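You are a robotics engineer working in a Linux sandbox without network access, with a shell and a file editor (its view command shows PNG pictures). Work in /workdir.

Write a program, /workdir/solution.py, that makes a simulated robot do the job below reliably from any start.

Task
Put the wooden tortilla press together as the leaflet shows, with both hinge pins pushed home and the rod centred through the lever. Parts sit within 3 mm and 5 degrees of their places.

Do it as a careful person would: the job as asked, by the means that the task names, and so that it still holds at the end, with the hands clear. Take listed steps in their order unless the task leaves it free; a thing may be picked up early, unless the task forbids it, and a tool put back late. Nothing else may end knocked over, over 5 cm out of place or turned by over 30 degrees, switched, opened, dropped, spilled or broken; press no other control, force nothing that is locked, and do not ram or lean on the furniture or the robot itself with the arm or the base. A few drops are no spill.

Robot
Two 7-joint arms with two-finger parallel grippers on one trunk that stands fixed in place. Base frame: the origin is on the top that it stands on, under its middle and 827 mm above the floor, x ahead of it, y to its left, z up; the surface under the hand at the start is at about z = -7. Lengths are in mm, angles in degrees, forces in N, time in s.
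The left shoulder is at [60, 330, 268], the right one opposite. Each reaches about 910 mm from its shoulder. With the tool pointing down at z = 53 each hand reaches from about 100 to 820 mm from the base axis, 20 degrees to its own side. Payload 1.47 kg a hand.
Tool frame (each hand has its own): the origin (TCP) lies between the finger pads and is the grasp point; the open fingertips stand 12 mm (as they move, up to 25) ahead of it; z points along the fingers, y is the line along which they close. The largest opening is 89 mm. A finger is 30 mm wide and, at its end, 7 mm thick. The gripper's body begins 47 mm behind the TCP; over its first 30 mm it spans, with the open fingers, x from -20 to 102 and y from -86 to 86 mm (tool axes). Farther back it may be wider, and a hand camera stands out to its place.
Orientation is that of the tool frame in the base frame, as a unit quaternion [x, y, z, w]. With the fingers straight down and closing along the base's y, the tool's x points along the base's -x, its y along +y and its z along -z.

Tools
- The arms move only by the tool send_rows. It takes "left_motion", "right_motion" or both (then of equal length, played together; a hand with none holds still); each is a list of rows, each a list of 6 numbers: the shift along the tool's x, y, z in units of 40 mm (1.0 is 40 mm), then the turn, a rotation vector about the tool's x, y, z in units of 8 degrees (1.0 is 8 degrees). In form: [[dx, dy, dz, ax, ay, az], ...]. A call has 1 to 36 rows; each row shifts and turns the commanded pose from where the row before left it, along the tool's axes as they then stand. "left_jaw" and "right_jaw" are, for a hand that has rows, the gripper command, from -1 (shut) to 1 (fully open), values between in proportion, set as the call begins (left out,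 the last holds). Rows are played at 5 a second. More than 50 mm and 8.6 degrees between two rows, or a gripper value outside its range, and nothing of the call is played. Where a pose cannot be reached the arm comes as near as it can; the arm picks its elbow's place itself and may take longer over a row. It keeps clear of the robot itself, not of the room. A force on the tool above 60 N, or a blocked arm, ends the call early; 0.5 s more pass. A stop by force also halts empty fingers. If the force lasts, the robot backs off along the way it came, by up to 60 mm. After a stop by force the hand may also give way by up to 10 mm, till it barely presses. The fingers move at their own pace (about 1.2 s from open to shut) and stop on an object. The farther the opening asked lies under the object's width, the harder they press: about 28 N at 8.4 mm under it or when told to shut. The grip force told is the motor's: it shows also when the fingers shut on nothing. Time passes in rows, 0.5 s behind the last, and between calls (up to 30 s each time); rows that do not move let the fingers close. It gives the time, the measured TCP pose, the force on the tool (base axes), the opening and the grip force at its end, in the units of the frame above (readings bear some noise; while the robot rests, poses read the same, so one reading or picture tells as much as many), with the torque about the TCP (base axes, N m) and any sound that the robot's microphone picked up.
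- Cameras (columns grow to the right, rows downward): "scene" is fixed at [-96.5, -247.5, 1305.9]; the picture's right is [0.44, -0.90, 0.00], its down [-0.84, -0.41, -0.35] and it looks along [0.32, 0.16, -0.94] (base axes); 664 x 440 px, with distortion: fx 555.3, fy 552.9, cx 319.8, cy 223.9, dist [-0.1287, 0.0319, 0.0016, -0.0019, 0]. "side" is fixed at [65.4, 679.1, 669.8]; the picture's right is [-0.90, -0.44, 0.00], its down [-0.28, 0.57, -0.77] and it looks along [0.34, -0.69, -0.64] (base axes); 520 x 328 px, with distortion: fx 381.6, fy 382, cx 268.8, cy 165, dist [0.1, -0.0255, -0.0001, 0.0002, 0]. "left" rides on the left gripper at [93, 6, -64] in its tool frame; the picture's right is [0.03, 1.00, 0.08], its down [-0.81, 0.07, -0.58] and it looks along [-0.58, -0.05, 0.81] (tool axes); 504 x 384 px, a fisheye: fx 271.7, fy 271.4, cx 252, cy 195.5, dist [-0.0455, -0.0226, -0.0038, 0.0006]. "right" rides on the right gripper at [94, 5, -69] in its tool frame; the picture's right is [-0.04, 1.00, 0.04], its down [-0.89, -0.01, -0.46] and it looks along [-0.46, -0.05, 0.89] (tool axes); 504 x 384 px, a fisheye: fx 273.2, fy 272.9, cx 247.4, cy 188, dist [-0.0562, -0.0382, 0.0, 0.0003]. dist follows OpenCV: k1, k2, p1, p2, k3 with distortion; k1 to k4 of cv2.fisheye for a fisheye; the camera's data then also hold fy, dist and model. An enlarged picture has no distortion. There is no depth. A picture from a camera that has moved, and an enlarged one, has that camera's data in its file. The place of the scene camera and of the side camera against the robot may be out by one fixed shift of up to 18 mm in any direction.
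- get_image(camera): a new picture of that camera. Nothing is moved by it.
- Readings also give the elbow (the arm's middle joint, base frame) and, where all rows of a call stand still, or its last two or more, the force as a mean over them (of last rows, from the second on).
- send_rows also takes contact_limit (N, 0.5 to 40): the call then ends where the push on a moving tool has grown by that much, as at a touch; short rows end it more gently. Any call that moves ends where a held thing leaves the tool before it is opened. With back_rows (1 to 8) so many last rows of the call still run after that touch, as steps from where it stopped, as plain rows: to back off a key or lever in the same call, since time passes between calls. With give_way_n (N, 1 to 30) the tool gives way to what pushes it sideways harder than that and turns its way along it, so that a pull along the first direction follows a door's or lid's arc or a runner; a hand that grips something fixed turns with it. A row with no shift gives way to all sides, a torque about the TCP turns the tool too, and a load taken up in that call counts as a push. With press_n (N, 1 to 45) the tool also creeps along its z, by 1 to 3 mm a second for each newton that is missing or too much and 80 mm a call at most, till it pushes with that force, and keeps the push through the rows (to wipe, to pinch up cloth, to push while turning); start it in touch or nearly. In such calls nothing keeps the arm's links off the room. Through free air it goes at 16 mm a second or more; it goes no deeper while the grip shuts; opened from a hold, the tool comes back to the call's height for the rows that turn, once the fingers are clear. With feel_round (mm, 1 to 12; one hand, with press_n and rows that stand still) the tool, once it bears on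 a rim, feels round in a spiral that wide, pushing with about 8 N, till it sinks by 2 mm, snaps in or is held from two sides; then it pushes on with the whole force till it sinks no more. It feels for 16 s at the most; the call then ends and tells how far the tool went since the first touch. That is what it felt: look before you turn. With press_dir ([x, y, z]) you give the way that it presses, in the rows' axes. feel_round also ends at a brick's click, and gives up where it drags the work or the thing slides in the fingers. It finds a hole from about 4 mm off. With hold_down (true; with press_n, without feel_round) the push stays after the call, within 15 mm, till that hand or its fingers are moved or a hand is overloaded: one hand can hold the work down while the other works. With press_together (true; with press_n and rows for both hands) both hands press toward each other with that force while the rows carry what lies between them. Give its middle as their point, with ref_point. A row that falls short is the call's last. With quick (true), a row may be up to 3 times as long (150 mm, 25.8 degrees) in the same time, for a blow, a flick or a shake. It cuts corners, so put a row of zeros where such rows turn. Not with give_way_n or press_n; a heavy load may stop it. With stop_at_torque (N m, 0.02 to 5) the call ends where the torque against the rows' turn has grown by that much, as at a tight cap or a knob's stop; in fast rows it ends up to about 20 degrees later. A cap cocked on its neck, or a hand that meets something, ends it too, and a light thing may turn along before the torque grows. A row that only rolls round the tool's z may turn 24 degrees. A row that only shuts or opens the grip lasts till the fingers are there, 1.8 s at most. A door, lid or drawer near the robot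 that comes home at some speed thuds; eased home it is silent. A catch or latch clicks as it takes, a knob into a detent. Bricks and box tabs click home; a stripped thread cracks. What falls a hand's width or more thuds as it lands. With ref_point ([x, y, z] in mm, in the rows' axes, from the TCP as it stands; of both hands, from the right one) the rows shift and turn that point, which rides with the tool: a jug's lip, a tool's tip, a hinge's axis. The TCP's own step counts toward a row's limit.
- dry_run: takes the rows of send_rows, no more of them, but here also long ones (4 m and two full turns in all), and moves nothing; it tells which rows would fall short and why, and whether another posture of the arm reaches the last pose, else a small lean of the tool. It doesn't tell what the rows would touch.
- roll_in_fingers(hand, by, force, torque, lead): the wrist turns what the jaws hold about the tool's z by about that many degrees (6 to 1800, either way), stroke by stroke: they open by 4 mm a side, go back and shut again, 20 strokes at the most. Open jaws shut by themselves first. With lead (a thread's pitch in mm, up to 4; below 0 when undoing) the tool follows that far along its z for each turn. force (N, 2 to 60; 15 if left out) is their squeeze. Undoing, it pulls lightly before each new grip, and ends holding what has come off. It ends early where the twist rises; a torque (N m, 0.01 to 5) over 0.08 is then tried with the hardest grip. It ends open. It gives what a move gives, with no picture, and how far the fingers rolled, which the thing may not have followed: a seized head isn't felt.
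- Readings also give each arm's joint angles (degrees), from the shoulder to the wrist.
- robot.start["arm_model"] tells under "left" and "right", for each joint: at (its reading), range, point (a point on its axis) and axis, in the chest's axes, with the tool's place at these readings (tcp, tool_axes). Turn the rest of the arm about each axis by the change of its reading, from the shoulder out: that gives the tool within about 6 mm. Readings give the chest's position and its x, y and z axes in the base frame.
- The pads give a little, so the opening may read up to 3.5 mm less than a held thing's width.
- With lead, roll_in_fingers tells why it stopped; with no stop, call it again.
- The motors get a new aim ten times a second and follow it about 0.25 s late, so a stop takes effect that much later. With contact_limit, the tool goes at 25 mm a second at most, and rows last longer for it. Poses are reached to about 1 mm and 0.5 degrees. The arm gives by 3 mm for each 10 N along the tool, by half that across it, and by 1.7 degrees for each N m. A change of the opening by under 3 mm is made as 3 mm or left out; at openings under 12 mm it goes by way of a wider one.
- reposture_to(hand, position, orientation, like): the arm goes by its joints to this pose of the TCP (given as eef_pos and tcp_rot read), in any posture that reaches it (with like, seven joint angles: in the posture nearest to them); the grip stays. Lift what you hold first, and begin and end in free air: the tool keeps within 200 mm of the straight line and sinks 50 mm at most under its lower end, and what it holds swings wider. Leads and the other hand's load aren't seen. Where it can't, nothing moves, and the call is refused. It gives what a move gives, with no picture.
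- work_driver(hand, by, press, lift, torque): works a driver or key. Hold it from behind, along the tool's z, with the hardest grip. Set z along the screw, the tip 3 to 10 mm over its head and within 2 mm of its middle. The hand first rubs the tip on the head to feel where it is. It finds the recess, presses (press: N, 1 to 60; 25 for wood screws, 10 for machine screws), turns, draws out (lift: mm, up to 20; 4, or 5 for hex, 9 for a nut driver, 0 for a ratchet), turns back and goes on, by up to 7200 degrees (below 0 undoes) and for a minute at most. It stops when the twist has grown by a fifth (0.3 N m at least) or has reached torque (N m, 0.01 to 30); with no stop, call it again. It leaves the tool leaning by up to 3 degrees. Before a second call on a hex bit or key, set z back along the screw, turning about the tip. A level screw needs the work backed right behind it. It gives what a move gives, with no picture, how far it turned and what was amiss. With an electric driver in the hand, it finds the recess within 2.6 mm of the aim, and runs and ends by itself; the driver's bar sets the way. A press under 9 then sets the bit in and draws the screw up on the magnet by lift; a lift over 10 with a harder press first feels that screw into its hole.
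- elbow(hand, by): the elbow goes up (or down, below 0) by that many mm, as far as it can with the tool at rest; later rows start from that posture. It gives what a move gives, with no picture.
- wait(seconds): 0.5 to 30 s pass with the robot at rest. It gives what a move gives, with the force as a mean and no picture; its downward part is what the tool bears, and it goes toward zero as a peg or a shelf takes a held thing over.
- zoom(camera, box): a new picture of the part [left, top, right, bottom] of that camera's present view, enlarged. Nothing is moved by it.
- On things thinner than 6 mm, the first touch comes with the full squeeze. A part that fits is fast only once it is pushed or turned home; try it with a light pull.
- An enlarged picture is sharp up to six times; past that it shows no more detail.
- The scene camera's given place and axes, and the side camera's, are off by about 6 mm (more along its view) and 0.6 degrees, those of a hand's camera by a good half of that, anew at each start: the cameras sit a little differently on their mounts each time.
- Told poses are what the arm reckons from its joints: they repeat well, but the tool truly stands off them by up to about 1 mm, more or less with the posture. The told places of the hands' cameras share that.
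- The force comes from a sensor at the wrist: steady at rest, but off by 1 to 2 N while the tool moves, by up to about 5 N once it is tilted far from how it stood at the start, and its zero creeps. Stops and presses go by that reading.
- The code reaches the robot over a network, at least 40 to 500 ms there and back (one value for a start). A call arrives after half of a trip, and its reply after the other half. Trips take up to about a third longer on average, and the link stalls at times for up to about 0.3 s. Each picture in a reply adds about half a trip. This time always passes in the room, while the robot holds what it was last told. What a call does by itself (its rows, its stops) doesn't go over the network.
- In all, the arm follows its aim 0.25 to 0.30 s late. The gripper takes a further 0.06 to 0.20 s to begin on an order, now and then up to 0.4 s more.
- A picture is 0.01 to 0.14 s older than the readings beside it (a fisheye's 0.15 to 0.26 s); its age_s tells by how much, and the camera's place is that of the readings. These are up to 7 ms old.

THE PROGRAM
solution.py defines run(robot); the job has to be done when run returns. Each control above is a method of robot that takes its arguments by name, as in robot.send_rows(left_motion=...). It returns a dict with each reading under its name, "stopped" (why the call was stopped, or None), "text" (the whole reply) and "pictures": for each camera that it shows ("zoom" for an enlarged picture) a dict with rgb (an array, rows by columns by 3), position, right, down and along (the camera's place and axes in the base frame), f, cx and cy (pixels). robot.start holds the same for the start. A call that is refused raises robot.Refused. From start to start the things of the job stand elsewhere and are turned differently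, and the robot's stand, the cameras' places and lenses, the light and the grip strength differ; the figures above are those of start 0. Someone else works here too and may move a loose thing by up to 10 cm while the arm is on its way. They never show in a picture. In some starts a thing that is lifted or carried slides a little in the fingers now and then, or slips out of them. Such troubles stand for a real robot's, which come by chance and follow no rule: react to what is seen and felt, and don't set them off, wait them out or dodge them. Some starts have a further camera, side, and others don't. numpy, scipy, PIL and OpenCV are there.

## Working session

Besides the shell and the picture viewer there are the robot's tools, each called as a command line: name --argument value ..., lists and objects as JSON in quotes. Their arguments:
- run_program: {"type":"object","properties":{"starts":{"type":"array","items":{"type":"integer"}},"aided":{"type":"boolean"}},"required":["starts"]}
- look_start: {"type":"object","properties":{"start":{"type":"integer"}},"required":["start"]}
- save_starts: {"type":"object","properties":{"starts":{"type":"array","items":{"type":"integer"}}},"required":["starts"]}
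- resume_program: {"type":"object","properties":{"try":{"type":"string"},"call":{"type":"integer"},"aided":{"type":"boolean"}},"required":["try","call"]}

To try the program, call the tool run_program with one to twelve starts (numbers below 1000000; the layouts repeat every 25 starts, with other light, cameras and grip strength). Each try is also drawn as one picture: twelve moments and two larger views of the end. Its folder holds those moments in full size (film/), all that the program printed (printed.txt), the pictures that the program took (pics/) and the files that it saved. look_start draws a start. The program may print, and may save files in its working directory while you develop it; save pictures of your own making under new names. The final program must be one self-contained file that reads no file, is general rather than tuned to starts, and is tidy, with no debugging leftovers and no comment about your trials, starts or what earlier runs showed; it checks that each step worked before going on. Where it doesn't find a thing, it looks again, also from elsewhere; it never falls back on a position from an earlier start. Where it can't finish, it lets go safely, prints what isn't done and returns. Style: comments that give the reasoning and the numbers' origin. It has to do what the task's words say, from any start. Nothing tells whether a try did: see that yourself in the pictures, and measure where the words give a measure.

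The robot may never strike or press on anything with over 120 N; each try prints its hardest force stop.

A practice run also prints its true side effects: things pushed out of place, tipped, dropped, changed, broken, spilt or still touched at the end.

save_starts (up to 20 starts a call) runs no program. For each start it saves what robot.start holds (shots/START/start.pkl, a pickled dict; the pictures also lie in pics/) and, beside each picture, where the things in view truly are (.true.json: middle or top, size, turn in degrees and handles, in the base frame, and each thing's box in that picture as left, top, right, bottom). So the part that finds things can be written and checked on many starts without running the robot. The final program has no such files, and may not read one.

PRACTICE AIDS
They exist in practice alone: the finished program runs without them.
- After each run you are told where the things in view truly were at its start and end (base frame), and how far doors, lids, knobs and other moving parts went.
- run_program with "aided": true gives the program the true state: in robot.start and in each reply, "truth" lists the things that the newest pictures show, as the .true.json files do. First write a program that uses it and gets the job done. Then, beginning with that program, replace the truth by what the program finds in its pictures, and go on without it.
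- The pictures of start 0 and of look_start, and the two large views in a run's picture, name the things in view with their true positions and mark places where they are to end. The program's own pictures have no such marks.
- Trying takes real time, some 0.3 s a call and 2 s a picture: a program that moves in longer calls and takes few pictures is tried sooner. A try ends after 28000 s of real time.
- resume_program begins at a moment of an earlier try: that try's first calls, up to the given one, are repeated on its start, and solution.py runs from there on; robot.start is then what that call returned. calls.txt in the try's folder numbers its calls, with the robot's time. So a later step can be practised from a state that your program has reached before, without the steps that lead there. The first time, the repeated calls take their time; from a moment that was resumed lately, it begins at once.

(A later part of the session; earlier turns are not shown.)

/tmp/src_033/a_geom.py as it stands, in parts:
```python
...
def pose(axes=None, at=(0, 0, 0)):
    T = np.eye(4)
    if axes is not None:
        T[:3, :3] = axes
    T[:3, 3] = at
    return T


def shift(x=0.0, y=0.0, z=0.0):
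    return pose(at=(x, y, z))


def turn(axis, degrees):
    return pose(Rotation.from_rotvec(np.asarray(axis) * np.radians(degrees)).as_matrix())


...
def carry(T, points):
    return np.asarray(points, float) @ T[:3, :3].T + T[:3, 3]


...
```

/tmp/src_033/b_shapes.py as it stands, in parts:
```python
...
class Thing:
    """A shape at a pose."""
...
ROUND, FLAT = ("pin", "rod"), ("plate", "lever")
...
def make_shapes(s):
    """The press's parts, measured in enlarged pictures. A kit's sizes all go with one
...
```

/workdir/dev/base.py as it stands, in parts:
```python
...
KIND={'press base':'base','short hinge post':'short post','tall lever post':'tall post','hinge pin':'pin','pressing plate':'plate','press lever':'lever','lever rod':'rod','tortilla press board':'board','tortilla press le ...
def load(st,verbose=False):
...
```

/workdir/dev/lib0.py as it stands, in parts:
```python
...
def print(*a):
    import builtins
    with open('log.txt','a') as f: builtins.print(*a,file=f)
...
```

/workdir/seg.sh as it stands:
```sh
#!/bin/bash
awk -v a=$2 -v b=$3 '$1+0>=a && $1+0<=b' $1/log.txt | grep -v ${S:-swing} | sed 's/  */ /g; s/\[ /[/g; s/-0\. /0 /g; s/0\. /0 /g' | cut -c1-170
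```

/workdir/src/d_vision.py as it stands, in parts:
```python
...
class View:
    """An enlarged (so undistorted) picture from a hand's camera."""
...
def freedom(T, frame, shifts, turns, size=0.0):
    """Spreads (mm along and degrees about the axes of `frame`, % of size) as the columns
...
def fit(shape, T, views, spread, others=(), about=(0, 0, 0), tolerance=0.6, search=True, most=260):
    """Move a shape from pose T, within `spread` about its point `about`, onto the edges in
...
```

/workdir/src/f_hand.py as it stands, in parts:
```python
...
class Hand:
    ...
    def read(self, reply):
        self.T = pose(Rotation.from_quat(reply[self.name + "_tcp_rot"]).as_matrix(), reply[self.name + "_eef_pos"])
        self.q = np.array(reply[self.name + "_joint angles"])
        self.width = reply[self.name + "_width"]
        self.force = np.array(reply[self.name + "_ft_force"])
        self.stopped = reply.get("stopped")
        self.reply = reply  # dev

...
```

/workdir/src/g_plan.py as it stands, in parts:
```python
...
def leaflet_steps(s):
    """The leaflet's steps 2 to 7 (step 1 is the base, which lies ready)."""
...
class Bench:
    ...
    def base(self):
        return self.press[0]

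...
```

```bash
cd /workdir && cat > dev/t_fine.py <<'EOF'
exec(open('/workdir/dev/base.py').read())
np.set_printoptions(precision=1)
A=[]
for f in sorted(glob.glob(f'runs/{sys.argv[1]}*/fine.pkl')):
    D=pickle.load(open(f,'rb'));s=D['scale'];SH=make_shapes(s);P=[Thing(k,SH[k],T) for k,T in D['press']]
    seats=[t for v in leaflet_steps(s).values() for t in v]
    tr=[x for v in D['views'] for x in v['truth']]
    C=np.array([min([x['centre'] for x in tr if KIND.get(x['name'])==t.kind],key=lambda c:np.linalg.norm(t.T[:3,3]-c)) for t in P])
    N=np.array([[0,0,0]]+[min([q.T[:3,3] for q in seats if q.kind==t.kind],key=lambda c:np.linalg.norm(t.T[:3,3]-carry(P[0].T,c))) for t in P[1:]])
    w=np.array([{'base':1.5,'short post':1,'tall post':1}.get(t.kind,0) for t in P])[:,None]
    r=least_squares(lambda x:((carry(shift(*x[:3])@P[0].T@turn(Z,x[3]),N)-C)*w).ravel(),np.zeros(4)).x
    Et=carry(inv(shift(*r[:3])@P[0].T@turn(Z,r[3])),C)-N
    Ep=carry(inv(P[0].T),[t.T[:3,3] for t in P])-N
    V=[View({**v['pic'],'rgb':cv2.imdecode(v['pic']['rgb'],1)},v['T'],[],v['cast']) for v in D['views']]
    F=[fit(t.shape,t.T,V,freedom(t.T,pose(),(1,1,1),(0,0,.4 if t.kind in('base',*FLAT) else 1)),[o for o in P if o is not t]).T for t in P]
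    Ef=carry(inv(F[0]),[T[:3,3] for T in F])-N
    i={t.kind:k for k,t in enumerate(P)};A.append([[E[i[k]] for k in ('plate','lever','rod')] for E in (Et,Ep,Ef)])
    print(f[5:16],*[f'{k} T{Et[i[k]]} P{Ep[i[k]][:2]} F{Ef[i[k]][:2]}' for k in ('lever','rod')],'pins',[round(-np.sign(N[k,0])*Et[k,0],1) for k,t in enumerate(P) if t.kind=='pin'])
A=np.array(A);np.set_printoptions(precision=2)
for n,E in (('truth',A[:,0]),('prog-truth',A[:,1]-A[:,0]),('fine-truth',A[:,2]-A[:,0]),('prog-fine',A[:,1]-A[:,2])): print(n,'mean',*E.mean(0),'sd',*E.std(0))
EOF
python dev/t_fine.py 034 | sed 's/np.float64//g; s/  */ /g; s/\[ /[/g'
```

```text
034_start75 lever T[-0. 2. -0.4] P[0.5 -0.5] F[0.3 -0.8] rod T[1.4 0.7 -0.6] P[1.2 -0.2] F[1. -0.3] pins [(-0.7), (-0.9)]
034_start76 lever T[0.9 1.9 -0.2] P[1.6 0.2] F[1.1 0.1] rod T[0.7 1.1 -0.4] P[1.1 0.7] F[0.9 0.6] pins [(-1.2), (-1.1)]
034_start77 lever T[-0.8 1.7 -0.3] P[-0.6 -1.2] F[-1.4 -1.2] rod T[-0.1 0.6 -1.5] P[-0.4 -0.3] F[-0.9 -0. ] pins [(0.0), (-1.3)]
034_start78 lever T[0.7 0.2 0.2] P[0.1 -0.1] F[0.2 -0.1] rod T[0.9 -0.5 -1. ] P[1.1 -0.6] F[1.2 -0.3] pins [(-0.9), (-0.3)]
034_start80 lever T[-0.8 1. 0.3] P[0. -1.5] F[-0.6 -1.6] rod T[1.7 -0.1 -0.9] P[1.7 -0.1] F[1.1 0. ] pins [(-1.1), (-0.3)]
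034_start82 lever T[-1.1 1. -0.1] P[-0.4 -0.4] F[-1.7 -1.5] rod T[-0.2 0.9 -1.3] P[-0.6 1. ] F[-1.4 0. ] pins [(-1.1), (-1.3)]
034_start83 lever T[0.5 0.8 0. ] P[0.3 0.2] F[0. -1.3] rod T[1.1 -0.1 -1.2] P[-0.2 0.1] F[0.7 0.1] pins [(-1.4), (-0.2)]
034_start85 lever T[-0.5 1.4 0.4] P[-0.6 0.3] F[-0.7 0.9] rod T[2.3 -0.6 -0.8] P[1.8 -0.3] F[1.6 -0.3] pins [(-1.4), (-0.0)]
034_start86 lever T[-0.3 0.9 0. ] P[-0.1 -0.9] F[-0.1 -0.8] rod T[1.1 -0.2 -0.1] P[0.4 0.1] F[0.6 0.1] pins [(-1.4), (-1.0)]
truth mean [-0. -0.73 0.05] [-0.17 1.21 -0.03] [0.99 0.21 -0.89] sd [0.45 0.46 0.29] [0.68 0.56 0.27] [0.76 0.58 0.41]
prog-truth mean [0.25 0.28 -0.05] [0.28 -1.63 0.24] [-0.31 -0.16 0.87] sd [0.33 0.35 0.29] [0.46 0.86 0.56] [0.48 0.43 0.5 ]
fine-truth mean [-0.17 0.01 0.05] [-0.16 -1.93 0.26] [-0.44 -0.22 0.34] sd [0.46 0.36 0.63] [0.38 0.92 0.75] [0.43 0.5 0.71]
prog-fine mean [0.42 0.27 -0.09] [0.44 0.29 -0.02] [0.13 0.06 0.53] sd [0.54 0.34 0.65] [0.42 0.62 0.68] [0.46 0.35 0.67]
```

```bash
cd /workdir && for s in 75 76 77 78 80 82 83 85 86; do echo "== $s"; n=$(grep -n "MOVE rod" runs/034_start$s/log.txt | tail -1 | cut -d: -f1); tail -n +$n runs/034_start$s/log.txt | grep -E "MOVE rod|glide|SEEN.*rod" | sed 's/  */ /g; s/\[ /[/g; s/-0\. /0 /g; s/0\. /0 /g' | awk '/MOVE|SEEN/{print; next} {a[NR]=$0} /\[-?(6\.|5\.[789]) /{print a[NR-1]}' | cut -c1-135; done
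```

```text
== 75
1431 MOVE rod left 0.8 [226.52 -97.25 102.33] -> [232.9 10.06 89.88] True lean 3 0 [-61.78 0 17.33] [-1. 0 -0.] 0
1465 glide l [-36.8 0 0 0 0 0 ] err [0.94 -0.01 0.61 -0.08 0.25 -0.14] F [0.3 -0.2 -0.4] w 0.0 None 1092.1
1481 SEEN rod [0.89 0.04 0.24]
1508 SEEN finally rod [1.12 0.15 0.54]
1584 SEEN finally rod [1.2 0.18 0.47]
== 76
1441 MOVE rod left 0.71 [391.75 155.12 100.71] -> [283.54 147.57 89.27] True lean 4 0 [61.27 0 17.33] [1. 0 -0.] 0
1477 glide l [-38. 0 0 0 0 0.] err [-1.92 0.15 0.3 -0.01 0.11 0.02] F [0.4 -0.6 0 ] w 0.0 None 926.0
1493 SEEN rod [1.31 0.11 0.12]
1513 SEEN finally rod [1.31 0.03 0.22]
== 77
2046 MOVE rod left 0.32 [440.64 251.69 98.25] -> [457.89 147.91 86.38] True lean 4 0 [-59.83 0 17.33] [-1. 0 -0.] 0
2080 glide l [-36.2 0 0 0 0 0 ] err [0.23 0.43 -1.09 0 0 0.1 ] F [0.5 1.2 0.4] w 0.0 None 1380.9
2097 SEEN rod [0.17 0.32 0.13]
2116 SEEN finally rod [0.49 0 0.15]
== 78
1682 MOVE rod left 0.85 [275.88 -54. 106.36] -> [260.45 51.25 89.78] True lean 0 0 [-61.2 0 17.33] [-1. 0 -0.] 0
1713 glide l [-37.2 0 0 0 0 0 ] err [1.04 -0.77 -0.09 -0.07 -0.09 -0.02] F [0.3 0.1 -0.3] w 0.0 None 1187.6
1728 SEEN rod [1.22 0.04 0.59]
1745 SEEN finally rod [0.85 0.03 0.66]
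1837 glide r [15.9 -3.2 3. 0 0 0 ] err [1.25 -0.34 0.27 0 0 0.22] F [1.5 -2.5 0.4] w 0.0 None 1272.4
1892 SEEN finally rod [1.25 0.3 0.58]
== 80
1702 MOVE rod left 0.19 [263.18 -78.98 101.22] -> [262.18 31.44 91.15] True lean 5 0 [-61.42 0 17.33] [-1. 0 -0.] 0
1736 glide l [-39.6 0 0 0 0 0 ] err [1.02 0.05 0.28 -0.2 -0.08 0.24] F [-0.2 0.3 -0.6] w 0.0 None 1007.0
1750 SEEN rod [1.09 0.1 0.31]
1771 SEEN finally rod [1.67 0.44 0.21]
== 82
1706 MOVE rod left 0.67 [239.96 82.61 101.3 ] -> [225.86 -23.62 90.92] True lean 15 15 [-61.96 4.49 16.74] [1. 0 -0.] 0
1745 glide l [37. 0.6 0.5 0 0 0 ] err [-0.47 -0.95 -0.51 0.15 0.22 0.2 ] F [-0.1 -0.1 -0.2] w 0.0 None 1003.4
1759 SEEN rod [1.06 0.04 0.3 ]
1776 SEEN finally rod [1.19 0.27 0.85]
== 83
1877 MOVE rod left 0.11 [475.59 185.96 102.31] -> [501.41 83.13 91.91] True lean 5 0 [-59.51 0 17.33] [1. 0 -0.] 0
1913 glide l [37.2 0 0 0 0 0 ] err [-0.43 -0.17 1.34 -0.07 0.07 -0.2 ] F [-0.1 0.4 0.2] w 0.0 None 1095.6
1925 SEEN rod [0.62 0.11 0.08]
1944 SEEN finally rod [0.2 0.3 0.04]
== 85
1525 MOVE rod left 0.18 [225.81 -95.43 104.38] -> [233.21 16.24 94.27] True lean 5 0 [-61.93 0 17.33] [-1. 0 -0.] 0
1554 glide l [-40.7 0 0 0 0 0 ] err [1.42 0.25 0.1 0.13 -0.08 0.12] F [-0.6 -1.6 0.4] w 0.0 None 1089.4
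1568 SEEN rod [1.36 0.13 0.59]
1584 SEEN finally rod [1.82 0.08 0.59]
== 86
1363 MOVE rod left 0.23 [234.63 -86.97 89.19] -> [228.06 24.6 80.68] True lean 5 0 [58.87 0 17.33] [1. 0 -0.] 0
1394 glide l [-43.6 0 0 0 0 0 ] err [0.38 -0.1 -0.29 0.07 0 -0.1 ] F [-0.2 -0.1 0.5] w 0.0 None 980.9
1410 SEEN rod [0.83 0.43 0.18]
1431 SEEN finally rod [0.39 0.2 0.04]
```

```bash
cd /workdir && S='-E swing|pic' ./seg.sh runs/034_start78 545 625 | cut -c1-150 | tail -34; grep -E "MOVE plate|SEEN.*(plate|short)" runs/034_start78/log.txt | sed 's/  */ /g' | head -8 | cut -c1-150
```

```text
 548 jaws 89.0 88.8 0.2 [0.3 0 -0.1] 286.9
 552 jaws 89.0 88.8 0.0 [0.3 0.1 -0.1] 291.3
 555 refit plate 2 0.68 1.0 [0.16 -0.64 0.21 -0.02 0.01 -0.11]
 556 jaws 43.3 43.2 0.2 [0.3 0 -0.1] 294.9
 562 glide r [0 0 96.9 0 0 0 ] err [-0.36 0.57 -1.05 0.25 0.26 -0.02] F [0.4 0 0 ] w 43.2 None 302.5
 564 refit plate 3 0.76 1.0 [-0.03 -0.01 0.06 -0.02 0.01 0.07]
 565 glide r [0 0 6.9 0 0 -0.1] err [-0.08 0.7 -0.78 0.27 0.28 0.05] F [0.4 0 -0.1] w 43.2 None 305.4
 567 glide r [0 0 22.3 0 0 0 ] err [-0.16 0.48 -1.09 0.27 0.28 0.05] F [0.3 0 -0.1] w 43.2 None 307.1
 569 jaws 0 27.2 28.3 [0.3 -0.9 2.4] 308.7
 571 glide r [0 0.1 -127.5 0 0 0 ] err [-0.44 0.25 -0.02 0.05 -0.14 -0.03] F [0.4 -0.1 -5.3] w 30.5 None 310.7
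 582 in hand plate 0.49 1.002 [0.11 0.03 3.09 -0.03 -13.09 0.47]
 582 TROUBLE Trouble('the plate has turned in the fingers')
 589 glide r [0 0 -20 0 0 0.] err [0.24 -0.39 -0.05 -0.17 0.04 0.02] F [0.5 0 -5.5] w 30.5 None 322.9
 589 MOVE plate right 1.18 [254.93 281.37 59.79] -> [234.6 284.18 26.95] False lean 13 13 [-4.66 -20.02 32.82] [0.97 0.01 0.23] 0
 602 in hand plate 0.49 1.003 [0.31 -0.03 -0.01 -0.03 -0.17 0.01]
 605 glide r [-0.4 0 0 0 0.2 0 ] err [-0.32 -0.14 -0.05 -0.17 -0.02 0.24] F [0.4 -0.2 -5.2] w 30.5 None 334.1
 608 glide r [-26.4 -0.1 111.2 0 0 0 ] err [16.16 4.28 -75.73 -0.57 -0.12 0.2 ] F [2.5 0.1 -5.8] w 29.5 and): the force on the tool changed by as mu 3
 610 glide r [-20.4 -2.9 91.2 0 0 0 ] err [20.09 4.28 -88.36 -0.79 -0.22 0.01] F [2.4 0.2 -6.5] w 29.5 nd): the force on the tool changed by as muc 33
 612 jaws 39.5 39.2 0.1 [0.3 -0.2 -0.2] 339.6
 612 glide r [8.1 0 -34.1 0 0 0 ] err [0.37 0.17 -0.59 -0.08 0.23 0.01] F [0.4 -0.2 -0.2] w 39.2 None 340.8
 613 NOWAY right [58. 27. 15. 93. -2. 48. -24.] [73. 31. 0 67. 5. 69. -24.] y: it found no way there; nothing moved
 616 jaws 89.0 88.8 0.1 [0.4 -0.1 -0.2] 344.4
 620 jaws 89.0 88.8 0.0 [0.1 -0.3 -0.1] 348.0
 622 refit plate 2 0.06 1.0 [0.37 0.66 -0.02 0 0.01 -0.74]
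 622 TROUBLE Lost('the plate is not where it was')
 428 SEEN short post [0.43 0. 0.19]
 523 SEEN short post [0.59 0. 0.24]
 524 MOVE plate right 2.86 [253.9 285.83 55.83] -> [388.56 67.34 55.92] True lean 0 0 [ 0. -20.02 29.15] [ 1. -0. -0.] 43.342
 589 MOVE plate right 1.18 [254.93 281.37 59.79] -> [234.6 284.18 26.95] False lean 13 13 [ -4.66 -20.02 32.82] [0.97 0.01 0.23] 0
 750 MOVE plate right 2.9 [267.73 282.28 56.12] -> [388.72 67.32 56.49] True lean 0 0 [ 0. -20.02 29.15] [ 1. -0. -0.] 43.342
 854 SEEN plate [0.83 0. 0.06]
1742 SEEN finally short post [0.66 0. 0.52]
1743 SEEN finally short post [0.44 0. 0.17]
```

```bash
cd /workdir && awk '$1>=555 && $1<=623' runs/034_start78/log.txt | grep -E "pic|swing" | cut -c1-150; ls runs/034_start78/film; ls runs/034_start78/f02[3-9]*jpg runs/034_start78/f03[0-2]*jpg
```

```text
 555    pic 21
 556   swing right [255. 286. 182.] [ 63.  39.  15.  71. -10.  71. -18.] from [ 54.   9.   4. 117.  18.  40. -51.] 294.9
 564    pic 22
 571   swing right [369.  65. 183.] [ 52.   9.   0. 114.  -0.  57. 134.] from [ 62.  39.  16.  71. -10.  72. -18.] 310.7
 582    pic 23
 589   swing right [279. 253. 219.] [59. 21. 12. 96. -2. 51. 11.] from [ 56.   8.  -5. 112.   1.  61. 133.] 322.9
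 593   swing right [255. 281. 186.] [ 58.  27.  15.  92.  -2.  49. -24.] from [56. 21. 15. 96. -4. 51. 13.] 326.6
 602    pic 24
 613   swing right [237. 319. 296.] [ 73.  31.   0.  67.   5.  69. -24.] from [ 58.  27.  15.  93.  -2.  48. -24.] 340.8
 613   swing right [246. 239. 316.] [ 70.  14.   0.  89.   6.  65. -28.] from [ 58.  27.  15.  93.  -2.  48. -24.] 340.8
 618   swing right [207. 124. 282.] [ 75. -13.   0. 128. -11.  47. -59.] from [ 68.  14.   2.  89.   6.  65. -27.] 345.6
 622    pic 25
00_0s.png
01_36s.png
02_79s.png
03_157s.png
04_222s.png
05_309s.png
06_481s.png
07_662s.png
08_822s.png
09_960s.png
10_1188s.png
11_1335s.png
runs/034_start78/f023_hand.jpg
runs/034_start78/f024_hand.jpg
runs/034_start78/f025_refit.jpg
runs/034_start78/f027_press.jpg
runs/034_start78/f028_refit.jpg
runs/034_start78/f029_refit.jpg
runs/034_start78/f030_hand.jpg
runs/034_start78/f031_press.jpg
runs/034_start78/f032_hand.jpg
```

```bash
cd /workdir && python - <<'EOF'
import cv2,numpy as np
d='runs/034_start78/'
a=cv2.imread(d+'film/05_309s.png');b=cv2.imread(d+'f021_refit.jpg');c=cv2.imread(d+'f025_refit.jpg')
a=cv2.resize(a,None,fx=640/a.shape[0],fy=640/a.shape[0])[:, :700]
r=np.vstack([cv2.resize(x,(640,320)) for x in (b,c)])
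cv2.imwrite('v/a.jpg',np.hstack([a,r]))
EOF
```

```text
(no output)
```

View /workdir/v/a.jpg

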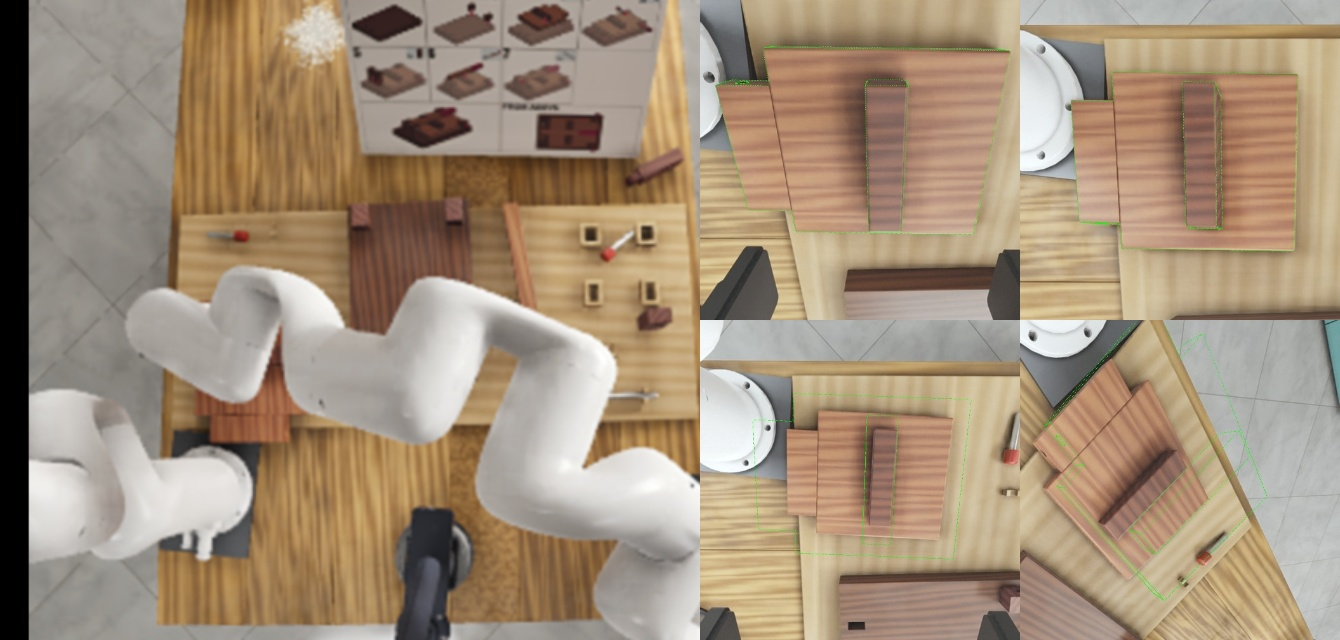

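```bash
cd /workdir && S='-E swing|pic' ./seg.sh runs/034_start77 1640 1702 | cut -c1-130 | tail -26; ./seg.sh runs/034_start77 760 773 | cut -c1-190| tail -4;  S='-E swing|pic' ./seg.sh runs/034_start83 850 895 | cut -c1-130 | tail -9
```

```text
1675 press r 8 {'feel_round': 5} [4.1 -1.4 0.6 0.2 -1. 0.6] F [1.8 -2.6 11.3] None 1049.2
1679 glide r [3.5 0 15. -0.2 1. -0.6] err [-3.15 0.39 -15.14 0.16 -0.5 0.75] F [-0.9 -0.3 1.3] w 18.9 nd): the force on the tool c
1685 glide r [3.5 0 15. -0.2 1. -0.6] err [-4.27 1.11 -14.49 -0.02 -0.17 0.43] F [-0.2 -0.2 0.3] w 18.9 nd): the force on the tool
1692 glide r [3.5 0 14.6 -0.2 0.9 -0.6] err [-4.51 0.47 -14.64 -0.26 0.04 0.45] F [-0.6 0.4 0.8] w 18.9 nd): the force on the tool
1695 glide r [-5.5 1.3 -6.7 -0.2 0.9 -0.6] err [-0.3 0.29 0.57 -0.13 1.22 -0.7 ] F [-0.8 -0.4 -0.1] w 18.9 None 1057.1
1698 glide r [-0.8 0 -3.9 0 0 0 ] err [-0.25 0.3 0.35 -0.13 1.22 -0.7 ] F [-0.6 0.5 -0.2] w 18.9 None 1058.5
1701 glide r [-19.1 -0.2 -88. 0 0 0 ] err [-1.86 0.13 0.89 -0.03 1.35 -0.71] F [-0.7 -0.1 -0.5] w 18.9 None 1060.2
1701 TROUBLE Trouble('the tall post does not go in')
 761 pic 34
 768 glide l [-0.5 -49.1 84.7 0 -0.2 0.3] err [0.93 -0.96 -0.43 0.01 -0.12 0.14] F [1. 0 -0.3] w 16.4 None 460.4
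 771 jaws 0 0.0 14.9 [-0.8 0 -0.3] 462.8
 772 TROUBLE NoWay('the other hand cannot hold the press')
 851 refit press 1 0.82 [0.22 0.58 0.01 0 0 -0.19]
 857 glide r [-0.6 -48.4 83.3 0 0 0.2] err [1.08 0.61 0.43 0.02 -0.13 -0.19] F [1.4 -0.5 0.2] w 16.6 None 345.9
 860 jaws 0 0.0 21.0 [0.3 0.3 0.2] 348.7
 869 BRACE left [323.03 -38.44 92.68] 35
 873 glide l [-6.9 -39.1 56.7 0 0 0 ] err [0.07 -0.25 -0.67 -0.13 -0.27 -0.21] F [0.2 0.3 0 ] w 0.0 None 359.1
 881 press l 38 {'give_way_n': 2, 'hold_down': True} [1.1 -10 9.5 -4.5 -4. -3.4] F [2.7 -1.5 38. ] None 363.1
 887 press l 1 {'give_way_n': 2} [-6.2 3.6 2.2 -0.5 -0.8 -0.6] F [0.2 0.4 0.2] None 365.7
 889 glide l [-0.8 51.6 -62.4 0 0 0 ] err [0.71 0.15 -0.68 0.06 0.09 0.03] F [0.4 0.2 -0.5] w 0.0 None 367.1
 894 TROUBLE Lost('the other hand missed the press')
```

```bash
cd /workdir && S='-E swing' ./seg.sh runs/034_start77 1520 1675 | cut -c1-140 | grep -v jaws| tail -42; grep -hE -A2 "BRACE" runs/03[034]_start*/log.txt | grep -E "BRACE|press" | sed 's/  */ /g; s/\[ /[/g' | awk '/BRACE/{l=$NF;next}{sub(/.*True}/,"");sub(/F .*/,"");print l,$0}' | sort -n | awk '$1>0' | cut -c1-50 | paste - - -
```

```text
1526 refit tall post 2 0.92 1.0 [-0.33 0.11 -0.68 0 -0.05 -0.91]
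1526 pic 67
1534 glide r [22.8 0.1 85. 0 0 0 ] err [0.58 0.26 -0.38 0.15 0.14 0.09] F [-0.7 0.4 0.3] w 35.3 None 983.1
1537 refit tall post 3 0.91 1.0 [0 0.04 0.08 0.05 -0.06 -0.1 ]
1537 pic 68
1538 glide r [1.8 0.1 6.7 0.1 -0.1 0.1] err [0.82 -0.15 -0.37 0.07 0.19 0 ] F [-0.5 0.4 0.2] w 35.3 None 986.8
1540 glide r [8.1 0 30 0 0 0 ] err [1.14 0.28 -0.56 0.07 0.19 0 ] F [-0.7 0.6 -0.1] w 35.3 None 989.2
1547 glide r [-2.1 0 -7.7 0 0 0 ] err [0.69 -0.2 -0.23 0.07 0.19 0 ] F [-1. 0.2 -0.1] w 19.2 None 992.5
1550 glide r [15.1 -85.3 -126.2 0 0 0 ] err [1.31 -0.36 -0.52 0.07 0.19 0 ] F [-1.1 0 -0.3] w 19.2 None 994.9
1561 in hand tall post 0.77 0.999 [-0.08 -0.09 -0.05 0.05 -0.01 -0.05]
1561 pic 69
1561 glance 60
1563 refit press 1 0.73 [0.17 0.13 -0.05 0 0 0.16]
1563 pic 70
1571 glide r [23.5 -0.1 87. -0.1 0 0 ] err [-0.69 0.07 0.36 0.18 -0.06 -0.17] F [-1. 0.3 -0.4] w 18.9 None 1006.3
1574 in hand tall post 0.67 0.998 [-0.06 0.1 0.55 -0.15 -2.57 0.13]
1574 pic 71
1574 glance 46
1576 refit press 1 0.68 [0.33 -0.65 0 0 0 -0.05]
1576 pic 72
1578 glide r [-0.2 0.3 3.5 0.2 2.6 -0.1] err [-0.81 -0.09 0.33 0.01 0.15 -0.17] F [-0.6 0.2 -0.5] w 18.9 None 1010.3
1583 glide r [4.9 0 22.5 0 0 0 ] err [-4.82 0.36 -17.79 0.01 0.15 -0.17] F [-1.3 -0.1 0.5] w 18.9 nd): the force on the tool changed by as m
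1589 glide r [3.9 0 18. 0 0 0 ] err [-6.08 0.45 -17.31 0.14 0.04 -0.18] F [-0.4 -0.1 -0.1] w 18.9 nd): the force on the tool changed by as m
1596 glide r [4.6 -0.1 17.6 0 0 0 ] err [-6.05 0.74 -16.5 0.01 0.15 -0.17] F [-0.9 0.1 0.9] w 18.9 nd): the force on the tool changed by as 
1599 glide r [-0.2 -0.3 -5.7 0 0 0 ] err [-0.2 -0.2 0.2 0.02 0.03 -0.17] F [-0.7 -0.1 -0.5] w 18.9 None 1018.8
1601 glide r [-0.8 0 -3.9 0 0 0 ] err [-0.36 -0.12 0.03 0.02 0.03 -0.17] F [-0.5 0 -0.4] w 18.9 None 1020.3
1605 in hand tall post 0.67 1.001 [0.15 0 0.13 -0.01 0.04 0 ]
1605 pic 73
1605 glance 46
1606 refit press 1 0.7 [0.2 0.17 -0.02 0 0 0.02]
1606 pic 74
1608 glide r [0.9 0.2 3.8 0 0 0 ] err [0.19 -0.11 -0.35 0.02 0.07 -0.15] F [-1.1 0.4 -0.5] w 18.9 None 1024.5
1613 glide r [4.9 0.1 22.5 0 0 0 ] err [-4.38 -0.1 -17.02 0.02 0.07 -0.15] F [-1. 0.2 0.5] w 18.9 nd): the force on the tool changed by as m
1618 glide r [3.7 0 17.2 0 0 0 ] err [-4.72 0.15 -16.95 0.02 0.07 -0.15] F [-0.7 0.1 0.8] w 18.9 nd): the force on the tool changed by as mu
1624 glide r [3.7 0 17.2 0 0 0 ] err [-4.81 0.32 -16.31 -0.09 -0.16 -0.25] F [-0.7 0.3 0.5] w 18.9 nd): the force on the tool changed by as 
1675 press r 8 {'feel_round': 5} [4.1 -1.4 0.6 0.2 -1. 0.6] F [1.8 -2.6 11.3] None 1049.2
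20  [-0.1 4.6 8.6 1.2 0.1 -0. ] 	20  [-0.2 -3.4 8.7 -0.6 0. 0.3] 	20  [-0.3 -2.4 8.6 -0.5 -1.2 0.2] 
20  [-0.5 -4.5 9.4 -0.4 0.1 0.1] 	20  [-0.6 4.8 8.9 0.6 0.2 0.1] 	20  [-0.7 -2.9 8.5 -0.3 3.4 1.5] 
20  [-0.7 0.8 8.4 -1.2 -2. 0. ] 	20  [-1.1 -0.8 7.5 -0.7 -0.5 -0.1] 	20  [-1.3 2.5 8.7 0.3 -2.7 0.9] 
20  [0.3 -3. 7.8 -2.4 0.1 0. ] 	20  [0.3 -4.4 8.7 -1.2 0.1 0.1] 	20  [0.4 -3.6 9.1 -0.9 4.1 1.8] 
20  [0.7 -2.9 10.6 -0.6 3.3 1.3] 	20  [0.7 -3. 7.6 -0.9 -0.1 0.3] 	20  [0.7 -3.8 7.2 -1.6 -0.2 0.3] 
20  [1. -3.8 6.7 -1.2 0.1 -0.1] 	20  [1. 5.3 8.4 0.7 3.4 -1.4] 	20  [1.3 4.1 7.8 2.6 0.4 0.1] 
20  [1.5 -2. 4.9 -0. 1.4 0.2] 	20  [1.5 -4.2 8.7 -0.7 3.6 1.8] 	20  [1.5 -4.3 7.5 -2.4 0.2 0. ] 
20  [1.5 0.6 6.4 -0.8 1.5 -0.1] 	20  [1.6 0. 9.2 -0.9 2.9 0.1] 	20  [1.7 0.2 6.9 -1. 1.6 0.2] 
20  [1.7 0.2 7.5 -0.7 1.1 -0. ] 	20  [1.8 0. 7. 1.1 1.6 -0.4] 	20  [1.9 1.2 7.2 -0.8 1.3 0.3] 
20  [2. -3.2 10.5 -1.1 2.8 1.1] 	20  [2.1 -1.1 7.1 0.7 1.9 -0.2] 	20  [2.3 0.7 7.5 -0.4 1.8 0.1] 
20  [2.4 -2.4 9.6 -1.5 2.9 1.3] 	20  [2.6 0.5 7.4 -1. 1.1 0. ] 	20  [2.6 1.1 7.1 -0.8 1.1 0.1] 
20  [2.7 -1.4 6.6 0.2 1.3 -0. ] 	20  [2.7 -1.9 9.7 -1.9 3.4 1.3] 	20  [2.8 1.2 8. -0.5 1.8 0. ] 
20  [3.1 0.6 7. -0.8 1.7 0.1] 	20  [3.6 1.2 9.3 -0.7 2. 0.1] 	20  [4. 1.1 7.4 -0.9 2.2 -0.1] 
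35  [-2.5 -7. 7.6 -1.9 -0.5 -1.6] 	35  [0.2 8. 7.4 4.4 -3.7 3.6] 	35  [0.2 8.7 7.9 4.6 -4. 3.7] 
35  [0.3 8.5 7.5 4.8 -4.4 3.8] 	35  [1.1 -10. 9.5 -4.5 -4. -3.4] 	35  [2.4 5.9 7.7 2.4 0.9 -1.5] 
35  [2.4 6.2 7.5 2.6 1.1 -1.8] 	35  [3. 6.6 6.8 3.5 0.9 -2.1] 	35  [4.3 6. 8.3 3.2 1.2 -2. ] 
35  [4.6 -0.7 6.2 0.5 -1. -0.5] 	35  [4.9 -1.2 5. 0.9 -0.5 -0.7] 	
```

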